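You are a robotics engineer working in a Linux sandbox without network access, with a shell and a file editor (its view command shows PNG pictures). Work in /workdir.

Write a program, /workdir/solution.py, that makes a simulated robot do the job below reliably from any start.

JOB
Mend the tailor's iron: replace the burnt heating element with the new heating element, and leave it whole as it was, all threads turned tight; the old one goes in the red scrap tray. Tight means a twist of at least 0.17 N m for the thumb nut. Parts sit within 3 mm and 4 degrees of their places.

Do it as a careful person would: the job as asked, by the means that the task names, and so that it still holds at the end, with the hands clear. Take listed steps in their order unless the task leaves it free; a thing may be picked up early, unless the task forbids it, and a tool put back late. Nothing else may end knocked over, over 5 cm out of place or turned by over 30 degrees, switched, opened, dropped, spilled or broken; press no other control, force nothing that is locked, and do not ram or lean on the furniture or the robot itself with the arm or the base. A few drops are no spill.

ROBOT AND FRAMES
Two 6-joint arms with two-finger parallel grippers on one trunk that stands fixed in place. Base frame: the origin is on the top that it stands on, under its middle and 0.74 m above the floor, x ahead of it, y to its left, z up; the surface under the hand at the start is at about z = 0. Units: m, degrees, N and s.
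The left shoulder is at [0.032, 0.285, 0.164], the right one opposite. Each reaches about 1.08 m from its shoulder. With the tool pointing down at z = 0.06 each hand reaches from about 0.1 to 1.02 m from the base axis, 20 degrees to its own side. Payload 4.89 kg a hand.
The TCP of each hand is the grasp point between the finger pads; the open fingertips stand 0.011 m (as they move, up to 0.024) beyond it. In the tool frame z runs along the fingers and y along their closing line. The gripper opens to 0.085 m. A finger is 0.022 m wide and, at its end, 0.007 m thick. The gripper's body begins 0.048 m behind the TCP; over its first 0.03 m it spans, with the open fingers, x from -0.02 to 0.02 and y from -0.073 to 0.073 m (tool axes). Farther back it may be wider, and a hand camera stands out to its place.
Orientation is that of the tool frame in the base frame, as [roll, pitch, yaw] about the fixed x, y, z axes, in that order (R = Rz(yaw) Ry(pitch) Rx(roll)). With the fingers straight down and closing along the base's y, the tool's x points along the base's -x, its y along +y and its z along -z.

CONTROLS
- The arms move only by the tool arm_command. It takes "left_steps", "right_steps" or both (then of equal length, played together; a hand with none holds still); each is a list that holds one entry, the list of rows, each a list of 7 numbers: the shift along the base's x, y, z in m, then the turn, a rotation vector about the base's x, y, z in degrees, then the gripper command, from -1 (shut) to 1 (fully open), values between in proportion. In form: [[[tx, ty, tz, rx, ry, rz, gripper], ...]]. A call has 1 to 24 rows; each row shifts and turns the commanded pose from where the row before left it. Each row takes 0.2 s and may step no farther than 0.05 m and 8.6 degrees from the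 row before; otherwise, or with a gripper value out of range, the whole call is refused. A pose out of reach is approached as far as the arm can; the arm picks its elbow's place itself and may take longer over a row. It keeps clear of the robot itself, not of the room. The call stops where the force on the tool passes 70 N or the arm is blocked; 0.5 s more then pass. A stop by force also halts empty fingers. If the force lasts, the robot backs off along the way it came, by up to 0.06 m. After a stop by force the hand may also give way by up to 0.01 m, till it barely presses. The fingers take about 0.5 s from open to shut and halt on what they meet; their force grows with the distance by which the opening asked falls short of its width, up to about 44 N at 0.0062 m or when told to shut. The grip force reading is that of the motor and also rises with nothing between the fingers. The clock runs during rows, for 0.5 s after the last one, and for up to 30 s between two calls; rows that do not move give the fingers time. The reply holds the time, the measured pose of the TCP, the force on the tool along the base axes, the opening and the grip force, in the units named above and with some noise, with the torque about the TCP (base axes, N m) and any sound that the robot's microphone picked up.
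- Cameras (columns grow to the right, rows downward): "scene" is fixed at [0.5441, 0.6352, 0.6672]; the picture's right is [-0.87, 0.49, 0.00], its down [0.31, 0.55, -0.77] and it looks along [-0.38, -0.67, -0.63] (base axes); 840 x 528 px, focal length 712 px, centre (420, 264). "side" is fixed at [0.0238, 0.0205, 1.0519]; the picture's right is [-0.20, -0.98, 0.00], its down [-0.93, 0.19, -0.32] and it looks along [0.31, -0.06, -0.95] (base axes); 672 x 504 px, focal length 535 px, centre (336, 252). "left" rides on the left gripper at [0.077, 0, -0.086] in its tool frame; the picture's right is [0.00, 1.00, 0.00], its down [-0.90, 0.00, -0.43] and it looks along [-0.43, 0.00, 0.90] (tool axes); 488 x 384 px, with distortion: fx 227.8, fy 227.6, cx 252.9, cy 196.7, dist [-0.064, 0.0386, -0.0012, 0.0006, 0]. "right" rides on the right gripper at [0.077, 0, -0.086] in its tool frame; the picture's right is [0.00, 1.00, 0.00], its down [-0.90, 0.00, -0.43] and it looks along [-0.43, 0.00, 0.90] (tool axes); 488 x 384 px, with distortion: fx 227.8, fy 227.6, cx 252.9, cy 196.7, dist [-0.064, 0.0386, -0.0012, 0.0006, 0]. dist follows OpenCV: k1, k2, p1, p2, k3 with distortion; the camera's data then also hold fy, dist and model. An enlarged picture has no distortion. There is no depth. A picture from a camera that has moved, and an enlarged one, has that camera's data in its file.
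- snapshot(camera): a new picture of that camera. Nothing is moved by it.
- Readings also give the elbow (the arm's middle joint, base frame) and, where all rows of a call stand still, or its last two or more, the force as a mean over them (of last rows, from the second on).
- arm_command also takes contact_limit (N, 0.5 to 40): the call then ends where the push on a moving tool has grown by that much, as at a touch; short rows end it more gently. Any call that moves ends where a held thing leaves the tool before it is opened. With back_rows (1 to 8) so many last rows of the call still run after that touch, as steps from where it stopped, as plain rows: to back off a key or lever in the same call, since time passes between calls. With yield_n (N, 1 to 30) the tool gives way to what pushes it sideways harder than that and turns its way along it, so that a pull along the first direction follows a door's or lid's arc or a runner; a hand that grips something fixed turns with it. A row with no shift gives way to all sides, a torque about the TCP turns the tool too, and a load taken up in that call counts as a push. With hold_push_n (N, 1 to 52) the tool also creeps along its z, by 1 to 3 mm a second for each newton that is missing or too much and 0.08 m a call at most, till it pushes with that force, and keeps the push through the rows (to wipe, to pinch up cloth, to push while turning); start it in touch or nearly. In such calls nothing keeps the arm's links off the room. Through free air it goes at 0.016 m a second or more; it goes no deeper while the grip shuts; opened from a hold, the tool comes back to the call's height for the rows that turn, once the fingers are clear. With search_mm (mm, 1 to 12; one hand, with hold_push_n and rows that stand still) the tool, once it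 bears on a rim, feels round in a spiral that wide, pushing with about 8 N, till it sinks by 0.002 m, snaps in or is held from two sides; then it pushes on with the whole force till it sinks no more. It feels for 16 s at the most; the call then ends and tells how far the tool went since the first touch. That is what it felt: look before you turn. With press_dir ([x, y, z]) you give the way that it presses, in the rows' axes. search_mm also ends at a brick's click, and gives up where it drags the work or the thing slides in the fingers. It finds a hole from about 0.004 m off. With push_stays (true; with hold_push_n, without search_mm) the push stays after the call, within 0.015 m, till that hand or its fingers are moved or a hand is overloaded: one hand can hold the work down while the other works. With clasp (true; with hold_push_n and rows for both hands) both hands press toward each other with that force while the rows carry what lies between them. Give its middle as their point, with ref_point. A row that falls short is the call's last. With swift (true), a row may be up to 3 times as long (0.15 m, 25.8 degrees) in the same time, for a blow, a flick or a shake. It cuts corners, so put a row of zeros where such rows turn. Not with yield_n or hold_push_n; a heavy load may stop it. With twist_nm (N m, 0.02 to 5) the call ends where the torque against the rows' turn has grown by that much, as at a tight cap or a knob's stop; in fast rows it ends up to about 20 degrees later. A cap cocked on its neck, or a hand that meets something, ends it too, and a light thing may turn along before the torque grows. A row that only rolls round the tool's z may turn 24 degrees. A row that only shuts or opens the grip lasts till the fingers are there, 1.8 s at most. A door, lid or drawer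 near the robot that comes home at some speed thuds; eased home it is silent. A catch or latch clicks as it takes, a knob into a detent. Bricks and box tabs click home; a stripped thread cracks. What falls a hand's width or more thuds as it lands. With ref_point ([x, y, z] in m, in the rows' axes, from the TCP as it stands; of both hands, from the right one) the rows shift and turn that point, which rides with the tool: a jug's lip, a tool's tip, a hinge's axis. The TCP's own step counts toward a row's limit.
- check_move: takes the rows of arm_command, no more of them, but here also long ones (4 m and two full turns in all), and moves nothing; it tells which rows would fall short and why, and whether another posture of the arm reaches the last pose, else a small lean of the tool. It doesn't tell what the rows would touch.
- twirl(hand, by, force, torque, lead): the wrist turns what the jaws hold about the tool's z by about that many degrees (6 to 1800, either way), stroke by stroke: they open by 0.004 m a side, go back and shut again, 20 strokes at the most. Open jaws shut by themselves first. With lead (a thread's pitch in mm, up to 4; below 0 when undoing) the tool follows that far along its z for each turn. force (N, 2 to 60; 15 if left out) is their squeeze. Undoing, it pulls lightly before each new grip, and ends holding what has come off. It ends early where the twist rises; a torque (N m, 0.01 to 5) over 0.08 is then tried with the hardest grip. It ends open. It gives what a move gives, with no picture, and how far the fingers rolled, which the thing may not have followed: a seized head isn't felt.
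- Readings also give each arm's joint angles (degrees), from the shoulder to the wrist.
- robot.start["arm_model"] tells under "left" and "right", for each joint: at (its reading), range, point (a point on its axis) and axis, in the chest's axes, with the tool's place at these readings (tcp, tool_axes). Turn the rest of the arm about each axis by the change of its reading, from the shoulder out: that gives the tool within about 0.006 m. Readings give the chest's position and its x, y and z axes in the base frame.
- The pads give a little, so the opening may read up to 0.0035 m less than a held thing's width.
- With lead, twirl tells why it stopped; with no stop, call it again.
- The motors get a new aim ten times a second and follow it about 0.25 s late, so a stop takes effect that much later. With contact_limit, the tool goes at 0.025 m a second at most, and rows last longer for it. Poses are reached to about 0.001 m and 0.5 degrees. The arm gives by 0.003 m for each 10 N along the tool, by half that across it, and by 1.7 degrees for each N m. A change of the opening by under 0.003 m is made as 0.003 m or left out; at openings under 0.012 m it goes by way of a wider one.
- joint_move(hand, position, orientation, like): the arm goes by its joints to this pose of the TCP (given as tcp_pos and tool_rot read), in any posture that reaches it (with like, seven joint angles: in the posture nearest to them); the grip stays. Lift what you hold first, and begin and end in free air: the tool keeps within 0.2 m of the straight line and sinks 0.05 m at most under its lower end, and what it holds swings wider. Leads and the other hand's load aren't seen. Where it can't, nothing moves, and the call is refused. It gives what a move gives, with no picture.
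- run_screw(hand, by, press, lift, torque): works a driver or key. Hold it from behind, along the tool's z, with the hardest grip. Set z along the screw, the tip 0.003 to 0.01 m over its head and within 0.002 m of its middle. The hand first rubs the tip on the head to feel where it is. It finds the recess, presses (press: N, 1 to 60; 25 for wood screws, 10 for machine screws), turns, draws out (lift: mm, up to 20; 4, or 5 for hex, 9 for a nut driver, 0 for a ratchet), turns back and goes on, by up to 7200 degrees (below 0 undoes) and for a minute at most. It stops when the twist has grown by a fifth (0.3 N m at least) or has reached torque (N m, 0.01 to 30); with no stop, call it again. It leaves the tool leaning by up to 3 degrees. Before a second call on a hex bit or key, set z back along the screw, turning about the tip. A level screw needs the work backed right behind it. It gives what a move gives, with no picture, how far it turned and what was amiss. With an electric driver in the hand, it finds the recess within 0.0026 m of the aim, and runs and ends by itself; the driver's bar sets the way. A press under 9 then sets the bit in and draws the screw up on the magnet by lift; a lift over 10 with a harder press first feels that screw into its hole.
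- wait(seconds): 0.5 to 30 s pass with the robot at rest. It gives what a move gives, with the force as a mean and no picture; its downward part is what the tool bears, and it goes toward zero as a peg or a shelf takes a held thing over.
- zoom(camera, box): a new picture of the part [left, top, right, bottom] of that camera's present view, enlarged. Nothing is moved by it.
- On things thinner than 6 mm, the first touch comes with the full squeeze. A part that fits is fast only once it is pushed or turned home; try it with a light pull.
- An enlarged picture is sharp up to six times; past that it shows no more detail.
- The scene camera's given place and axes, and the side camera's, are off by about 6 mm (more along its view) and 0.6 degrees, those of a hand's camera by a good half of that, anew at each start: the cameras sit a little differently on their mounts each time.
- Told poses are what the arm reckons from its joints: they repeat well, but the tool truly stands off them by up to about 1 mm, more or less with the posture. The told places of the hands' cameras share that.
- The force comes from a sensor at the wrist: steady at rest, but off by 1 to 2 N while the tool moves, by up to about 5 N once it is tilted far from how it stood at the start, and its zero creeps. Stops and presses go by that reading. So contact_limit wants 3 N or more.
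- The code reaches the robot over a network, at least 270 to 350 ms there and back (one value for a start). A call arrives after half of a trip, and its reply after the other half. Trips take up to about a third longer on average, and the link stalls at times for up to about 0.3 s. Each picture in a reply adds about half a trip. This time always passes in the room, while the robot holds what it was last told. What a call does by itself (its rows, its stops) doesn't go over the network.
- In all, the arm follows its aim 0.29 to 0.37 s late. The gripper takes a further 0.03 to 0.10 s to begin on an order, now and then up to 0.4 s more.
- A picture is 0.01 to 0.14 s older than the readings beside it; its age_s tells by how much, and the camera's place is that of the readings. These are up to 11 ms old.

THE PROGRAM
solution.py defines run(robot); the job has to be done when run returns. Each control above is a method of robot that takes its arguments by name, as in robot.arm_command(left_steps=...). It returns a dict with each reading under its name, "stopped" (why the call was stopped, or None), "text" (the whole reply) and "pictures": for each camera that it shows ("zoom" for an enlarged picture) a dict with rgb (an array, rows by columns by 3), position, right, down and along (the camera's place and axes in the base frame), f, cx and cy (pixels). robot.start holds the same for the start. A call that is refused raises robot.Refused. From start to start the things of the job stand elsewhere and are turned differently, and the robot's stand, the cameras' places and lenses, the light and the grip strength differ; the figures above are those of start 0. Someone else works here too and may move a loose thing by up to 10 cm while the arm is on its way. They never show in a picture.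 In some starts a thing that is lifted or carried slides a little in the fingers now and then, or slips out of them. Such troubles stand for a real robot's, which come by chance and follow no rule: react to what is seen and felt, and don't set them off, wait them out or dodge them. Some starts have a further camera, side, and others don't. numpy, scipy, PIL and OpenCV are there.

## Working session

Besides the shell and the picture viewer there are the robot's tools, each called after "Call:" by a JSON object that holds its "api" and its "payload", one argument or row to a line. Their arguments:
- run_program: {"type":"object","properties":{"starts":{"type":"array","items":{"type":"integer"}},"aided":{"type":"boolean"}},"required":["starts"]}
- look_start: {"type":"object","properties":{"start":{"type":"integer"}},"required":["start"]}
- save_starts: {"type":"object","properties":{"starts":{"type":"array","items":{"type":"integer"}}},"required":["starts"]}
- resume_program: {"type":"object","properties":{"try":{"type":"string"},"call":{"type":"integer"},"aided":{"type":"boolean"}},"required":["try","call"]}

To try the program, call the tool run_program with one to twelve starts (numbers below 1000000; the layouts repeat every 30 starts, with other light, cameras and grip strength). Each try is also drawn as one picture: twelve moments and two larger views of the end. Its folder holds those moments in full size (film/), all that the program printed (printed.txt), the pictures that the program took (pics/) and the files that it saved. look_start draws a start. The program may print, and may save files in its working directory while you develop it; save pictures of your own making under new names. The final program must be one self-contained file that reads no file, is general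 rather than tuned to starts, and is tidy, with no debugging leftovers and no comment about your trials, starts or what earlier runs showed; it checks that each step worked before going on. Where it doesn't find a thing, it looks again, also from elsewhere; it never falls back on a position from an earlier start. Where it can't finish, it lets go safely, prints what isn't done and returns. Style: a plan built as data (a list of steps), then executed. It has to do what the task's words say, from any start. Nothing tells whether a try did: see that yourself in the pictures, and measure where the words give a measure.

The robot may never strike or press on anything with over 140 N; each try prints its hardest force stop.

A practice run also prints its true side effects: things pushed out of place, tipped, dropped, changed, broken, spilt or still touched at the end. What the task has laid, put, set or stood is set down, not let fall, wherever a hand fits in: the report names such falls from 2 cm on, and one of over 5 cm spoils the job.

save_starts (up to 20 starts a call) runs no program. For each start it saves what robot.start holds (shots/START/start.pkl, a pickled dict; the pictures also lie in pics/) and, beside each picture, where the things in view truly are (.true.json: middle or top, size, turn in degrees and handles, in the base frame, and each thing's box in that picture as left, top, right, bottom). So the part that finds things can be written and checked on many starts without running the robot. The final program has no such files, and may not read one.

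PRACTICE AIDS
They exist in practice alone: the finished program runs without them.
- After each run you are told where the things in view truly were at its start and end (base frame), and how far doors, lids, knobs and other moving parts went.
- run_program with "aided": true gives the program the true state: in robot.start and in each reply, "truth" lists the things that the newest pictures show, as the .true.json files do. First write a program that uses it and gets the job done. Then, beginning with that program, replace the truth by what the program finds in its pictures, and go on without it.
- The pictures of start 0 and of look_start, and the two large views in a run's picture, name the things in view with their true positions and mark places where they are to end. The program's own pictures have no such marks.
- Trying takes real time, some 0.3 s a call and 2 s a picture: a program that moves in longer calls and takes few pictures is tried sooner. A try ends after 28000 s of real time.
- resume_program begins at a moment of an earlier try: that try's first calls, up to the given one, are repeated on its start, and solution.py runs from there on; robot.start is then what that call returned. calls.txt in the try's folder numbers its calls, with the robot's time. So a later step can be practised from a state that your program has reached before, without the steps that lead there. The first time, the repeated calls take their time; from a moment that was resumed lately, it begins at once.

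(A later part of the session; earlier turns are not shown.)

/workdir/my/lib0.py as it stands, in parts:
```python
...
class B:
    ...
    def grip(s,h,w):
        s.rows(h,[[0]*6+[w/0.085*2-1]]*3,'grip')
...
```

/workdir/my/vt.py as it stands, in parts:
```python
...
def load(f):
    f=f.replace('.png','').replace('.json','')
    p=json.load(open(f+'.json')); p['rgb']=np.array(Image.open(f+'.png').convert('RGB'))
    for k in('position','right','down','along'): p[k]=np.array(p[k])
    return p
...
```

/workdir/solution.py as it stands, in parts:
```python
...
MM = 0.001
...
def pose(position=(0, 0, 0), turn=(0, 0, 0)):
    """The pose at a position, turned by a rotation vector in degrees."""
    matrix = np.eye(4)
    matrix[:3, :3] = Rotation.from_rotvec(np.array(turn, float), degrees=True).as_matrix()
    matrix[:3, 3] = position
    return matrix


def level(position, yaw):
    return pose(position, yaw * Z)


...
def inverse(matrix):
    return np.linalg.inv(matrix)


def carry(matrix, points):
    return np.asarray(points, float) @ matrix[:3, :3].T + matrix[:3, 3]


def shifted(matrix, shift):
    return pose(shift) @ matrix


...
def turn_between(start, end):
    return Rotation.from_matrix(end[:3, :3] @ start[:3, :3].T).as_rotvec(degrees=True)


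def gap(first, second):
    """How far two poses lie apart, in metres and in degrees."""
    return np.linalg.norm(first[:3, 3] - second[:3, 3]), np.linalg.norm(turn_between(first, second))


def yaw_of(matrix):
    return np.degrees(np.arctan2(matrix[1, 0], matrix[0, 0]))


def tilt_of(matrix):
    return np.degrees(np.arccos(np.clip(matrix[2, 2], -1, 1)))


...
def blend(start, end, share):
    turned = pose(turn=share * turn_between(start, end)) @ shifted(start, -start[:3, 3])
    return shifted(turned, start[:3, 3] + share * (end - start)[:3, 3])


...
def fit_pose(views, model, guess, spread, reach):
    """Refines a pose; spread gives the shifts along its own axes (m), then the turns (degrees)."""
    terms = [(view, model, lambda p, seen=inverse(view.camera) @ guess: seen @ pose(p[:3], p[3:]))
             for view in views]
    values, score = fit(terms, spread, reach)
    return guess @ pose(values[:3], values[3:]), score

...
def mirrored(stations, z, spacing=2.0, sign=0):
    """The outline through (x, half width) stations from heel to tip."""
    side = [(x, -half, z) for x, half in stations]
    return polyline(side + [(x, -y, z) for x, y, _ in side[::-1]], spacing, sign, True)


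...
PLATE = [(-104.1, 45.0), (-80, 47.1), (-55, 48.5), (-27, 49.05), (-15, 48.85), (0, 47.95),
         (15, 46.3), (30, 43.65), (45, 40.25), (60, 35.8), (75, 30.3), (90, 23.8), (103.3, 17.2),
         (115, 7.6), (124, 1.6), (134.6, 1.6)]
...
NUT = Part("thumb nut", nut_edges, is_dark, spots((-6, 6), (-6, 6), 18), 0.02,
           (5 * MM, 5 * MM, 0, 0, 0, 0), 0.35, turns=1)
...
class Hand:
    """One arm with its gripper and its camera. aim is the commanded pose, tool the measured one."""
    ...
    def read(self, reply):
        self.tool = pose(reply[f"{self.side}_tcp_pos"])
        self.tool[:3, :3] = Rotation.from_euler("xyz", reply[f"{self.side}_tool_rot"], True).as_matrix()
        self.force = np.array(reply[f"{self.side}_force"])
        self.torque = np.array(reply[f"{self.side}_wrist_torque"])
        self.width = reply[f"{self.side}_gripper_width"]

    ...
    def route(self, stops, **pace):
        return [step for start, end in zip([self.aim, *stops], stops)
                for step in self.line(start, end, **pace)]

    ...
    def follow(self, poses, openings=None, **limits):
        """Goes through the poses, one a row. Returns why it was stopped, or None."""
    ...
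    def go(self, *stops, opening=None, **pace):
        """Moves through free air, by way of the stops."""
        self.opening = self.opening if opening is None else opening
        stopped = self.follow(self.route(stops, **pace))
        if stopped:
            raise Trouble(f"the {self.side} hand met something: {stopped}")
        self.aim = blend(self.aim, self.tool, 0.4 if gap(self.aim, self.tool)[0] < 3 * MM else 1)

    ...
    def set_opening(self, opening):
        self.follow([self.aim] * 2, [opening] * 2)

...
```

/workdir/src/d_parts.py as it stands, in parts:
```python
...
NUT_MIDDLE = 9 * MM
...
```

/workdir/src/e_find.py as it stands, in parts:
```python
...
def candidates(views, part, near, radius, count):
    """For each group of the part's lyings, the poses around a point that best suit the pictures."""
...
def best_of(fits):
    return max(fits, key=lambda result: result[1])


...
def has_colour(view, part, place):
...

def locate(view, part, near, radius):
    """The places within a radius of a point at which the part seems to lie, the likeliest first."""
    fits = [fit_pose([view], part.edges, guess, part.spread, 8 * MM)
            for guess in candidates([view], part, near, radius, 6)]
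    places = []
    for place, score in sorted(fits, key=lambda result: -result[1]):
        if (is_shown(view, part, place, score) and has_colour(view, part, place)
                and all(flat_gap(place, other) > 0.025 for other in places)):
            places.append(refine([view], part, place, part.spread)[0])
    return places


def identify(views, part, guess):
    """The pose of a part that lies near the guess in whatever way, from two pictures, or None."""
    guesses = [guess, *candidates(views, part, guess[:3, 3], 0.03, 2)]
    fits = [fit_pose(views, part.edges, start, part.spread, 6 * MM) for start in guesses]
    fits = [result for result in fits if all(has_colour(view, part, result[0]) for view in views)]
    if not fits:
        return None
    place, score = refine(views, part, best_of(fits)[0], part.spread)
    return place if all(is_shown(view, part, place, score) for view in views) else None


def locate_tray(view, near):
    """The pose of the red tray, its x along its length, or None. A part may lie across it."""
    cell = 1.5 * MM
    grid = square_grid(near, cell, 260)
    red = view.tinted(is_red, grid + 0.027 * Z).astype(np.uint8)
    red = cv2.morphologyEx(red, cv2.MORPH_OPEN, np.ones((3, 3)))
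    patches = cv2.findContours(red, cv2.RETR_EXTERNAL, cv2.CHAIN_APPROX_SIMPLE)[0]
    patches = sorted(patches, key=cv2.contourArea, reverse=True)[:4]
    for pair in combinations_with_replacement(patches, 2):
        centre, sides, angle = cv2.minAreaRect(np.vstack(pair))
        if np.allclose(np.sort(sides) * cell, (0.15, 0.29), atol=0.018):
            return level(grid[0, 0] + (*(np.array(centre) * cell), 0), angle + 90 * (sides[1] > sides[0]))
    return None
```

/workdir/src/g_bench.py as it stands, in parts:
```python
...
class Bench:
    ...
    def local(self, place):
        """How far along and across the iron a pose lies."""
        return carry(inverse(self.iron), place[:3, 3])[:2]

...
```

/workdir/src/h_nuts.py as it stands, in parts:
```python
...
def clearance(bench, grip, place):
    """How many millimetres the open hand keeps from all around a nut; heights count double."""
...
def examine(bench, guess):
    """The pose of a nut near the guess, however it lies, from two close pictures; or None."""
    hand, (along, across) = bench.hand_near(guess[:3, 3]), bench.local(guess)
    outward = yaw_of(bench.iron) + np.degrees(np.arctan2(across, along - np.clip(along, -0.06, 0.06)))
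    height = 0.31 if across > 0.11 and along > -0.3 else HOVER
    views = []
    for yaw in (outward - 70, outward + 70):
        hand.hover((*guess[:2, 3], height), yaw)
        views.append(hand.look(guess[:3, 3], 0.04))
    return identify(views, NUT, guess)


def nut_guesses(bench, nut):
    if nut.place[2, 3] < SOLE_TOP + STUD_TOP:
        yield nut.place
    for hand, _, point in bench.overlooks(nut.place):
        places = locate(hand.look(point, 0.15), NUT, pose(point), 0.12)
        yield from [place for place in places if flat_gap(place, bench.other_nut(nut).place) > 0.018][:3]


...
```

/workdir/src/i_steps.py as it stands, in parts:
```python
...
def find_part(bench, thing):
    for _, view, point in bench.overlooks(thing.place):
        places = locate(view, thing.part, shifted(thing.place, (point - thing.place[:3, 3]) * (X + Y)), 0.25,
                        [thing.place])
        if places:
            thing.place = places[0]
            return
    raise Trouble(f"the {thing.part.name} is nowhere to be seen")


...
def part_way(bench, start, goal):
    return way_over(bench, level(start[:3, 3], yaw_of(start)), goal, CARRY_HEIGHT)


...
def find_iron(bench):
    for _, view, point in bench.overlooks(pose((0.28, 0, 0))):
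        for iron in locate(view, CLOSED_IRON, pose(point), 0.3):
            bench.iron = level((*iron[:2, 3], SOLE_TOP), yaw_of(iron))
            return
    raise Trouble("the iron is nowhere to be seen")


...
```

```bash
cd /workdir && python3 - <<'E'
p='/workdir/src/e_find.py'; s=open(p).read()
s=s.replace('''def locate(view, part, near, radius):
    """The places within a radius of a point at which the part seems to lie, the likeliest first."""
    fits = [fit_pose([view], part.edges, guess, part.spread, 8 * MM)
            for guess in candidates([view], part, near, radius, 6)]''','''def locate(view, part, near, radius, guesses=()):
    """The places within a radius of a point at which the part seems to lie, the likeliest first."""
    fits = [fit_pose([view], part.edges, guess, part.spread, 8 * MM)
            for guess in [*guesses, *candidates([view], part, near, radius, 6)]]''')
a=s.index('def identify('); b=s.index('def locate_tray(')
s=s[:a]+'''def identify_nut(views, guess):
    """The pose of a nut that lies near the guess in whatever way, from two pictures, or None."""
    fits = [fit_pose(views, NUT.edges, start, NUT.spread, 6 * MM)
            for start in [guess, *candidates(views, NUT, guess[:3, 3], 0.03, 2)]]
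    fits = [(place, score) for place, score in fits if carry(place, NUT_MIDDLE * Z)[2] > 5 * MM
            and all(has_colour(view, NUT, place) for view in views)]
    if not fits:
        return None
    place, score = refine(views, NUT, best_of(fits)[0], NUT.spread)
    return place if score > 0.58 else None


'''+s[b:]
open(p,'w').write(s)
p='/workdir/src/h_nuts.py'; s=open(p).read()
s=s.replace("identify(views, NUT, guess)","identify_nut(views, guess)").replace("NUT, pose(point), 0.12)","NUT, point, 0.12)")
open(p,'w').write(s)
p='/workdir/src/i_steps.py'; s=open(p).read()
s=s.replace('''        places = locate(view, thing.part, shifted(thing.place, (point - thing.place[:3, 3]) * (X + Y)), 0.25,
                        [thing.place])
        if places:
            thing.place = places[0]
            return
''','''        for place in locate(view, thing.part, point, 0.25, [thing.place]):
            thing.place = place
            return
''').replace("CLOSED_IRON, pose(point), 0.3)","CLOSED_IRON, point, 0.3)")
open(p,'w').write(s)
E
cat > my/debug.py <<'E'


# ================================================================== DEV ONLY
import pickle as _pk, json as _js, traceback as _tb, time as _tm
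def _sh(T): return 'None' if T is None else f'{np.round(T[:3,3]*1e3,1).tolist()} y{yaw_of(T):.1f} t{tilt_of(T):.1f}'
def _shn(T): return 'None' if T is None else f'mid{np.round(carry(T,NUT_MIDDLE*Z)*1e3,1).tolist()} t{tilt_of(T):.0f} b{np.degrees(np.arctan2(T[1,2],T[0,2])):.0f}'
class _Robot:
    def __init__(s,r): s._r=r; s.start=r.start; s.Refused=r.Refused; s.n=0; s.log=open('log.txt','w'); s.t=0; s.seen=set()
    def news(s,t):
        k=(t['name'],tuple(t['centre']),t['yaw'],t['tilt']); r=k not in s.seen; s.seen.add(k); return r
    def say(s,*a): print(*a,file=s.log,flush=True)
    def __getattr__(s,name):
        f=getattr(s._r,name)
        def call(**k):
            s.n+=1
            try: st=f(**k)
            except s.Refused as e: s.say(s.n,'REFUSED',name,e,str(k)[:300]); raise
            s.t=st.get('time',s.t)
            if name=='arm_command':
                h='left' if 'left_steps' in k else 'right'; R=np.array(k[h+'_steps'][0])
                ex=[l[:150] for l in st['text'].split('\n') if l and not l.startswith(('left_','right_','chest','time','stopped','stops so','hardest')) and 'joints allow' not in l]
                s.say(s.n,st['time'],h[0],len(R),'d',np.round(R[:,:3].sum(0)*1e3,1).tolist(),round(R[:,5].sum()),{a:b for a,b in k.items() if 'steps' not in a} or '','->',np.round(np.array(st[h+'_tcp_pos'])*1e3,1).tolist(),st[h+'_tool_rot'],'F',st[h+'_force'],'T',st[h+'_wrist_torque'],'w',st[h+'_gripper_width'],'j6',st[h+'_joint angles'][-1],(st['stopped'] or '').replace(' hand','').replace('the force on the tool changed by as much as was asked','touch').replace('the commanded pose','cmd').replace('stopped in ','')[:90],ex or '')
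            elif name=='check_move': s.say(s.n,name,st['text'][:200].replace('\n',' '))
            else: s.say(s.n,name,k,' '.join(f"[{t['name'].split()[t['name'][0] in 'its']} {[round(c*1e3) for c in t['centre']]} {t['yaw']:.0f} {t['tilt']}]" for t in st.get('truth',[]) if 'centre' in t and s.news(t)))
            return st
        return call
_R=None
def _wrap(name,fmt):
    f=globals()[name]
    def g(*a,**k):
        r=f(*a,**k); _R.say('   #',name,fmt(r,*a,**k)); return r
    globals()[name]=g
def _meta(**k): open('meta.jsonl','a').write(_js.dumps(k)+'\n')
_ref0=refine
def refine(v,p,g,*a,**k):
    r=_ref0(v,p,g,*a,**k)
    for w in v: _meta(n=w.n,part=p.name,T=r[0].tolist(),guess=g.tolist(),s=r[1])
    _R.say('   # refine',p.name,(_shn if p is NUT else _sh)(r[0]),f's{r[1]:.2f} guess',(_shn if p is NUT else _sh)(g)); return r
_wrap('locate',lambda r,v,p,*a,**k:f'{p.name} {len(r)} hits')
_wrap('locate_tray',lambda r,*a,**k:_sh(r))
_wrap('identify_nut',lambda r,*a,**k:_shn(r))
_mg0=measure_grip
def measure_grip(h,*a,**k):
    g=h.grip; _mg0(h,*a,**k); _R.say('   # measure_grip',g.thing.part.name,'moved',_sh(g.tool@inverse(h.grip.tool)))
_wrap('measure_studs',lambda r,b,*a,**k:_sh(b.iron))
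_wrap('find_stud',lambda r,h,g,**k:_sh(r)+' guess '+_sh(g))
_wrap('take_loose_nut',lambda r,b,n:f'{r[0].side} clearance {clearance(b,r[0].grip,n.place):.1f} tool {_sh(n.tried[-1])} goal {_shn(r[1])}')
_look0=Hand.look
def _look(h,*a,**k):
    v=_look0(h,*a,**k); v.n=_R.n; _meta(n=v.n,fix=h.lens_fix.tolist(),w=h.width,tool=h.tool.tolist(),tc=v.table_colour.tolist()); return v
Hand.look=_look
_run0=run
_RESUME=None
_DROPS={}
_bring0=bring
def bring(hand,places,*a,**k):
    "practice only: lets the part fall on its way, to exercise the recovery"
    left=_DROPS.get(_R.step)
    if left and len(places)>2:
        share=left.pop(0)
        if share is not None:
            way=hand.route([p@hand.grip.tool for p in places],stride=0.005)
            way=[hand.aim]+way; d=np.cumsum([0]+[gap(x,y)[0] for x,y in zip(way,way[1:])])
            stop=way[min(int(np.searchsorted(d,share*d[-1])),len(way)-1)]
            hand.go(stop); g=hand.grip; hand.grip=None; _R.say('   # DROP at',_sh(hand.tool@inverse(g.tool)))
            hand.follow([hand.aim]*5,[g.width+.012]*3+[0,0]); hand.grip=g
            hand.set_opening(0)
    return _bring0(hand,places,*a,**k)
def _dump(b):
    return dict(b={k:v for k,v in vars(b).items() if k not in('hands','things')},t={n:{k:v for k,v in vars(t).items() if k!='part'} for n,t in b.things.items()},
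                h={n:{k:(None if k=='grip' else v) for k,v in vars(h).items() if k not in('robot','lens')} for n,h in b.hands.items()})
def run(robot):
    global _R,PLAN,Bench,Hand
    _R=_Robot(robot); plan=[]
    if _SETUP: _SETUP(robot)
    for i,(name,action,*args) in enumerate(PLAN):
        def act(b,*a,i=i,name=name,action=action):
            _R.step=i; _R.say('=====',i,name,'call',_R.n,'attempt',b.attempt)
            open(f'state{i}_{_R.n}.pkl','wb').write(_pk.dumps(_dump(b)))
            try: action(b,*a)
            except Trouble as e:
                _R.say('!!!!!',e); print(f'[{_R.n}]',end=' '); raise
            except Exception: _R.say(_tb.format_exc()); raise
            if action is calibrate:
                F=b.hands[a[0].side].lens_fix; _R.say('   # fix',np.round(F[:3,3]*1e3,2),np.round(turn_between(np.eye(4),F),2),_sh(b.iron))
        plan.append((name,act,*args))
    if _RESUME:
        first,blob,n0=_RESUME; st=_pk.loads(blob); plan=plan[first:]; _R.n=n0
        def init(h,robot,side):
            vars(h).update(st['h'][side]); h.robot=robot; h.lens=dict(rgb=np.zeros((384,488,3)),f=227.8,cx=252.9,cy=196.7)
        Hand.__init__=init
        def Bench(robot,B=Bench):
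            b=B(robot); vars(b).update(st['b'])
            for n,d in st['t'].items(): vars(b.things[n]).update(d)
            return b
    PLAN=plan[:_STOP]
    _run0(_R)
    print('calls',_R.n,'time',_R.t)
_STOP=None
_SETUP=None
E
my/build.sh dev && python3 -m pyflakes solution.py 2>&1 | head -20
cat > /tmp/t4.py <<'E'
import glob,json,numpy as np,cv2
for f in sorted(glob.glob('/workdir/src/*.py')): exec(compile(open(f).read(),f,'exec'))
for s in range(30):
    tr={}
    for f in glob.glob(f'/workdir/shots/{s}/pics/*.true.json'):
        d=json.load(open(f)); d=d if isinstance(d,list) else d.get('things',d)
        for t in d: tr[t['name']]=t
    if s==0: print(tr.keys()); print([t for n,t in tr.items() if 'leaf' in n])
    new=tr['new heating element']; hood=tr['iron hood']; lf=[t for n,t in tr.items() if 'leaf' in n][0]
    iron=level((hood['centre'][0],hood['centre'][1]+.008,.026),-90)
    P=level(new['centre'],new['yaw'])@pose(-.0155*X)
    B=Bench.__new__(Bench); B.iron=iron
    L=level((*lf['centre'][:2],0),lf['yaw']); sz=lf['size']
    way=part_way(B,P,iron); out=mirrored(PLATE,0,10)[:,:3]; best=9
    for a,b in zip(way,way[1:]):
        for sh in np.linspace(0,1,21):
            p=carry(inverse(L)@blend(a,b,sh),out)
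            d=np.maximum(abs(p[:,0])-sz[0]/2,abs(p[:,1])-(sz[1]/2-.51*.089))
            best=min(best,d.min())
    print(s,np.round(B.local(P),3),new['yaw'],'leaflet clearance',round(best,3))
E
python3 /tmp/t4.py
```

```text
1555 solution.py
python3.13: No module named pyflakes
dict_keys(['new heating element', 'iron hood', 'thumb nut', 'red scrap tray inside', 'leaflet', 'scrap tray'])
[{'name': 'leaflet', 'centre': [0.531, -0.128, 0.133], 'size': [0.42, 0.193, 0.265], 'yaw': -90.0, 'tilt': 0, 'foot_top_z': [0.0, 0.265], 'box': [-5, 76, 198, 281]}]
0 [0.282 0.027] -99.0 leaflet clearance 0.152
1 [0.332 0.051] 122.0 leaflet clearance 0.095
2 [ 0.231 -0.071] -178.0 leaflet clearance 0.134
3 [ 0.258 -0.044] 176.0 leaflet clearance 0.091
4 [0.316 0.008] -55.0 leaflet clearance 0.136
5 [0.312 0.056] 44.0 leaflet clearance 0.108
6 [0.367 0.048] -49.0 leaflet clearance 0.122
7 [ 0.339 -0.001] 144.0 leaflet clearance 0.146
8 [ 0.32 -0.04] -16.0 leaflet clearance 0.07
9 [0.35  0.021] -50.0 leaflet clearance 0.1
10 [ 0.343 -0.006] -40.0 leaflet clearance 0.09
11 [0.299 0.083] -145.0 leaflet clearance 0.078
12 [0.273 0.005] 24.0 leaflet clearance 0.137
13 [ 0.246 -0.017] 166.0 leaflet clearance 0.119
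14 [ 0.279 -0.042] -26.0 leaflet clearance 0.073
15 [0.331 0.085] -78.0 leaflet clearance 0.09
16 [0.338 0.098] -175.0 leaflet clearance 0.072
17 [0.351 0.08 ] -119.0 leaflet clearance 0.109
18 [0.302 0.049] -44.0 leaflet clearance 0.104
19 [0.342 0.006] 138.0 leaflet clearance 0.092
20 [0.375 0.044] -52.0 leaflet clearance 0.118
21 [ 0.3   -0.051] 174.0 leaflet clearance 0.125
22 [ 0.336 -0.024] -169.0 leaflet clearance 0.093
23 [ 0.243 -0.018] -5.0 leaflet clearance 0.091
24 [0.351 0.071] 13.0 leaflet clearance 0.067
25 [ 0.271 -0.047] 163.0 leaflet clearance 0.136
26 [0.331 0.028] 148.0 leaflet clearance 0.067
27 [0.307 0.098] 78.0 leaflet clearance 0.112
28 [ 0.281 -0.046] -88.0 leaflet clearance 0.163
29 [0.245 0.006] -167.0 leaflet clearance 0.112
```

Call:
{"api": "run_program", "payload": {
  "starts": [1,3,26,28],
  "aided": true
}}

```text
start 1: the program did not end by itself; ended at 538 s after 160 calls; force stops 0; side effects: none; picture: runs/025_start1/film.png
truly, at the start (base frame, m): new heating element middle [0.333, -0.237, 0.024], turned 122.0 degrees; iron hood middle [0.29, 0.074, 0.076], turned -90.0 degrees; thumb nut middle [0.29, 0.176, 0.071], turned -90.0 degrees; thumb nut middle [0.29, -0.012, 0.071], turned -90.0 degrees; red scrap tray inside top [0.355, 0.345, 0.004], turned -90.0 degrees; leaflet middle [0.587, -0.053, 0.133], turned -92.0 degrees; element rest middle [0.33, -0.19, 0.007], turned -90.0 degrees; scrap tray middle [0.355, 0.345, 0.014], turned -90.0 degrees
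truly, at the end (base frame, m): new heating element middle [0.333, -0.237, 0.024], turned 122.0 degrees; iron hood middle [0.29, 0.074, 0.076], turned -90.0 degrees; thumb nut middle [0.29, 0.176, 0.071], turned -90.0 degrees; thumb nut middle [0.29, -0.012, 0.071], turned -90.0 degrees; red scrap tray inside top [0.355, 0.345, 0.004], turned -90.0 degrees; iron soleplate middle [0.29, 0.065, 0.043], turned -90.0 degrees; scrap tray middle [0.355, 0.345, 0.014], turned -90.0 degrees; leaflet middle [0.587, -0.053, 0.133], turned -92.0 degrees; element rest middle [0.33, -0.19, 0.007], turned -90.0 degrees
[152] take off the heel nut: the thumb nut is nowhere to be seen

start 3: the program did not end by itself; ended at 213 s after 73 calls; force stops 0; side effects: none; picture: runs/025_start3/film.png
truly, at the start (base frame, m): new heating element middle [0.231, -0.175, 0.023], turned 176.0 degrees; iron hood middle [0.29, 0.074, 0.076], turned -90.0 degrees; thumb nut middle [0.29, 0.176, 0.071], turned -90.0 degrees; thumb nut middle [0.29, -0.012, 0.071], turned -90.0 degrees; red scrap tray inside top [0.355, 0.345, 0.004], turned -90.0 degrees; leaflet middle [0.538, 0.014, 0.133], turned -96.0 degrees; element rest middle [0.33, -0.19, 0.007], turned -90.0 degrees; scrap tray middle [0.355, 0.345, 0.014], turned -90.0 degrees; iron soleplate middle [0.29, 0.065, 0.043], turned -90.0 degrees
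truly, at the end (base frame, m): new heating element middle [0.231, -0.175, 0.023], turned 176.0 degrees; iron hood middle [0.29, 0.074, 0.076], turned -90.0 degrees; thumb nut middle [0.29, 0.176, 0.071], turned -90.0 degrees; thumb nut middle [0.29, -0.012, 0.071], turned -90.0 degrees; red scrap tray inside top [0.355, 0.345, 0.004], turned -90.0 degrees; leaflet middle [0.538, 0.014, 0.133], turned -96.0 degrees; iron soleplate middle [0.29, 0.065, 0.043], turned -90.0 degrees; scrap tray middle [0.355, 0.345, 0.014], turned -90.0 degrees

start 26: the program ran to its end; ended at 5469 s after 1456 calls; force stops 0; side effects: none; picture: runs/025_start26/film.png
truly, at the start (base frame, m): new heating element middle [0.305, -0.291, 0.026], turned 148.0 degrees; iron hood middle [0.29, 0.024, 0.076], turned -90.0 degrees; thumb nut middle [0.29, 0.126, 0.071], turned -90.0 degrees; thumb nut middle [0.29, -0.062, 0.071], turned -90.0 degrees; red scrap tray inside top [0.355, 0.295, 0.004], turned -90.0 degrees; leaflet middle [0.563, -0.04, 0.133], turned -94.0 degrees; element rest middle [0.33, -0.24, 0.007], turned -90.0 degrees; scrap tray middle [0.355, 0.295, 0.014], turned -90.0 degrees; iron soleplate middle [0.29, 0.015, 0.043], turned -90.0 degrees
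truly, at the end (base frame, m): new heating element middle [0.305, -0.291, 0.026], turned 148.0 degrees; iron hood middle [0.29, 0.024, 0.076], turned -90.0 degrees; thumb nut middle [0.291, 0.193, 0.009], turned -134.0 degrees; thumb nut middle [0.289, -0.062, 0.071], turned -90.0 degrees; red scrap tray inside top [0.355, 0.295, 0.004], turned -90.0 degrees; scrap tray middle [0.355, 0.295, 0.014], turned -90.0 degrees
[171] take off the heel nut: the thumb nut is nowhere to be seen
[419] take off the heel nut: the thumb nut is nowhere to be seen
[560] take off the heel nut: the thumb nut is nowhere to be seen
[679] take off the heel nut: the thumb nut is nowhere to be seen
[807] take off the heel nut: the thumb nut is nowhere to be seen
[947] take off the heel nut: the thumb nut is nowhere to be seen
[1100] take off the heel nut: the fingers met something beside the thumb nut
[1210] take off the heel nut: the thumb nut is nowhere to be seen
[1332] take off the heel nut: the thumb nut is nowhere to be seen
[1452] take off the heel nut: the thumb nut is nowhere to be seen
Not done: take off the heel nut; take off the tip nut; take off the hood; put the burnt element in the tray; put in the new element; put on the hood; screw on the heel nut; screw on the tip nut; see that the burnt element is still in the tray; take the hands clear
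calls 1456 time 5468.6

start 28: the program did not end by itself; ended at 195 s after 66 calls; force stops 0; side effects: none; picture: runs/025_start28/film.png
truly, at the start (base frame, m): new heating element middle [0.245, -0.414, 0.022], turned -88.0 degrees; iron hood middle [0.29, -0.126, 0.076], turned -90.0 degrees; thumb nut middle [0.29, -0.024, 0.071], turned -90.0 degrees; thumb nut middle [0.29, -0.212, 0.071], turned -90.0 degrees; red scrap tray inside top [0.355, 0.145, 0.004], turned -90.0 degrees; leaflet middle [0.551, -0.223, 0.133], turned -91.0 degrees; element rest middle [0.331, -0.39, 0.007], turned -90.0 degrees; scrap tray middle [0.355, 0.145, 0.014], turned -90.0 degrees; iron soleplate middle [0.29, -0.135, 0.043], turned -90.0 degrees
truly, at the end (base frame, m): new heating element middle [0.245, -0.414, 0.022], turned -88.0 degrees; iron hood middle [0.29, -0.126, 0.076], turned -90.0 degrees; thumb nut middle [0.29, -0.024, 0.071], turned -90.0 degrees; thumb nut middle [0.29, -0.212, 0.071], turned -90.0 degrees; red scrap tray inside top [0.355, 0.145, 0.004], turned -90.0 degrees; leaflet middle [0.551, -0.223, 0.133], turned -91.0 degrees; iron soleplate middle [0.29, -0.135, 0.043], turned -90.0 degrees; element rest middle [0.331, -0.39, 0.007], turned -90.0 degrees; handwheel middle [0.265, 0.47, 0.022], turned -90.0 degrees; fittings board middle [0.305, 0.505, 0.009], turned -90.0 degrees
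```

```bash
cd /workdir; ls runs/025_start28; tail -5 runs/025_start28/printed.txt; grep -v " d \[" runs/025_start28/log.txt | cut -c1-220 | tail -42; echo; grep "#\|!!" runs/025_start26/log.txt | cut -c1-200 | head -40
```

```text
calls.txt
film
film.png
log.txt
meta.jsonl
pics
printed.txt
solution.py
state0_0.pkl
state1_2.pkl
state2_5.pkl
state3_20.pkl
state4_36.pkl
state5_39.pkl
state6_39.pkl
16 zoom {'camera': 'right', 'box': [135, 119, 315, 262]} 
18 zoom {'camera': 'right', 'box': [167, 146, 339, 281]} 
20 zoom {'camera': 'right', 'box': [191, 119, 372, 261]} 
   # fix [ 0.79  0.32 -4.26] [ 0.12 -0.23 -0.15] [290.5, -118.1, 26.0] y-90.0 t0.0
===== 3 calibrate the left camera call 20 attempt 0
23 zoom {'camera': 'left', 'box': [0, 0, 488, 384]} 
26 zoom {'camera': 'left', 'box': [186, 74, 380, 227]} 
28 zoom {'camera': 'left', 'box': [159, 104, 344, 249]} 
30 zoom {'camera': 'left', 'box': [124, 74, 319, 227]} 
32 zoom {'camera': 'left', 'box': [134, 119, 314, 261]} 
34 zoom {'camera': 'left', 'box': [167, 145, 338, 280]} 
36 zoom {'camera': 'left', 'box': [190, 119, 371, 261]} 
   # fix [ 1.56  1.82 -6.07] [ 0.06 -0.35 -0.1 ] [291.9, -117.8, 26.0] y-89.5 t0.0
===== 4 find the scrap tray call 36 attempt 0
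39 zoom {'camera': 'left', 'box': [0, 0, 488, 384]} 
   # locate_tray [357.0, 146.4, 0.0] y180.0 t0.0
===== 5 choose places for the parts call 39 attempt 0
===== 6 take off the heel nut call 39 attempt 0
42 zoom {'camera': 'left', 'box': [192, 140, 313, 236]} 
44 zoom {'camera': 'left', 'box': [192, 141, 313, 236]} 
   # refine thumb nut mid[283.6, -29.9, 15.7] t32 b171 s0.29 guess mid[283.9, -30.1, 14.9] t38 b173
   # identify_nut None
46 zoom {'camera': 'left', 'box': [0, 0, 488, 384]} 
47 zoom {'camera': 'left', 'box': [155, 55, 350, 209]} 
   # refine thumb nut mid[293.0, -24.0, 72.2] t13 b173 s0.89 guess mid[292.7, -23.9, 71.1] t10 b175
   # refine thumb nut mid[292.8, 1.3, 42.4] t90 b-180 s0.53 guess mid[293.3, 1.4, 41.2] t90 b-173
   # locate thumb nut 2 hits
50 zoom {'camera': 'left', 'box': [193, 141, 314, 237]} 
52 zoom {'camera': 'left', 'box': [190, 141, 312, 237]} 
   # identify_nut None
54 zoom {'camera': 'left', 'box': [198, 137, 309, 224]} 
56 zoom {'camera': 'left', 'box': [196, 137, 306, 224]} 
   # refine thumb nut mid[308.4, 4.5, 40.0] t81 b1 s0.41 guess mid[308.4, 4.5, 40.1] t81 b1
   # identify_nut None
58 zoom {'camera': 'left', 'box': [0, 0, 488, 384]} 
59 zoom {'camera': 'left', 'box': [154, 49, 349, 203]} 
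   # refine thumb nut mid[317.9, 24.8, 70.5] t4 b131 s0.50 guess mid[317.9, 25.1, 70.8] t3 b157
   # locate thumb nut 1 hits
62 zoom {'camera': 'left', 'box': [193, 142, 314, 237]} 
64 zoom {'camera': 'left', 'box': [191, 140, 312, 235]} 
   # refine thumb nut mid[292.2, -4.5, 19.7] t102 b1 s0.28 guess mid[291.2, -5.2, 16.1] t94 b-0
   # identify_nut None

   # locate iron 0 hits
   # refine iron [291.9, 35.5, 29.9] y-89.5 t0.2 s0.70 guess [291.8, 35.1, 28.6] y-89.5 t0.1
   # locate iron 1 hits
   # fix [ 2.18  2.24 -0.68] [ 0.04 -0.32 -0.17] [290.6, 30.7, 26.0] y-90.2 t0.0
   # fix [-4.98  0.07  5.25] [0.22 0.09 0.19] [291.4, 32.0, 26.0] y-89.8 t0.0
   # locate_tray [356.0, 295.9, 0.0] y180.0 t0.0
   # refine thumb nut mid[300.1, 153.2, 15.1] t80 b-0 s0.41 guess mid[299.3, 153.4, 13.6] t88 b-3
   # identify_nut None
   # refine thumb nut mid[290.2, 126.1, 74.5] t2 b-103 s0.74 guess mid[290.4, 126.1, 72.4] t2 b-111
   # locate thumb nut 1 hits
   # refine thumb nut mid[300.3, 153.2, 15.2] t80 b-2 s0.41 guess mid[300.1, 153.4, 11.9] t89 b-3
   # identify_nut None
   # refine thumb nut mid[237.0, 373.2, 33.3] t81 b90 s0.56 guess mid[237.3, 372.7, 36.0] t81 b90
   # refine thumb nut mid[326.4, 174.9, 75.8] t44 b-86 s0.46 guess mid[326.3, 174.3, 74.1] t43 b-87
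   # locate thumb nut 2 hits
   # identify_nut None
   # identify_nut None
   # refine thumb nut mid[291.6, -63.5, 73.1] t11 b178 s0.93 guess mid[291.2, -63.4, 73.5] t8 b172
   # locate thumb nut 1 hits
   # refine thumb nut mid[568.7, 27.1, 39.1] t48 b122 s0.75 guess mid[569.1, 27.1, 38.1] t46 b123
   # refine thumb nut mid[552.1, 35.7, 73.3] t48 b8 s0.58 guess mid[551.9, 36.6, 74.1] t47 b4
   # locate thumb nut 2 hits
   # identify_nut None
   # identify_nut None
   # refine thumb nut mid[22.3, 15.6, 19.6] t36 b-21 s0.42 guess mid[22.0, 15.6, 19.6] t36 b-16
   # locate thumb nut 1 hits
   # refine thumb nut mid[41.2, 21.2, 73.9] t37 b61 s0.23 guess mid[41.0, 22.0, 74.1] t35 b57
   # identify_nut None
   # locate thumb nut 0 hits
   # refine thumb nut mid[569.3, 62.4, 33.6] t39 b-130 s0.74 guess mid[568.8, 62.3, 35.2] t41 b-127
   # locate thumb nut 1 hits
   # identify_nut None
   # locate thumb nut 0 hits
   # refine thumb nut mid[61.7, 20.0, 69.9] t4 b-35 s0.46 guess mid[61.8, 19.9, 70.5] t3 b-33
   # locate thumb nut 1 hits
   # refine thumb nut mid[50.5, 30.9, 66.7] t5 b154 s0.29 guess mid[50.5, 30.9, 67.2] t3 b154
   # identify_nut None
   # refine thumb nut mid[299.0, 377.0, 15.1] t102 b91 s0.45 guess mid[302.6, 376.6, 15.0] t102 b91
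   # locate thumb nut 1 hits
   # identify_nut None
```

```bash
cd /workdir; tail -3 runs/025_start28/calls.txt; cat runs/025_start28/printed.txt; for s in 1 3 26 28; do grep -m2 -A6 "===== 6" runs/025_start$s/log.txt | grep zoom | head -2 | cut -c1-60; done; cd my; python3 pic.py 4 0.8 025_start28 42 44 47 025_start26 5 && echo ok; du -sh ../runs
```

```text
64 181.7 s zoom
65 190.8 s arm_command
66 194.6 s arm_command
45 zoom {'camera': 'left', 'box': [192, 141, 312, 236]} 
47 zoom {'camera': 'left', 'box': [191, 142, 312, 237]} 
43 zoom {'camera': 'left', 'box': [191, 142, 312, 237]} 
45 zoom {'camera': 'left', 'box': [190, 139, 311, 235]} 
44 zoom {'camera': 'left', 'box': [192, 140, 313, 236]} 
46 zoom {'camera': 'left', 'box': [192, 141, 313, 236]} 
42 zoom {'camera': 'left', 'box': [192, 140, 313, 236]} 
44 zoom {'camera': 'left', 'box': [192, 141, 313, 236]} 
ok
464M	../runs
```

```bash
cd /workdir/my; python3 pic.py 4 0.8 025_start28 42 44 025_start26 44 46 025_start1 45 47 025_start3 43 45 && echo ok; for s in 1 3 26 28; do ls ../runs/025_start$s/pics | wc -l;  grep -c "^[0-9]* zoom" ../runs/025_start$s/log.txt; done
```

```text
ok
150
71
72
32
1222
607
64
28
```

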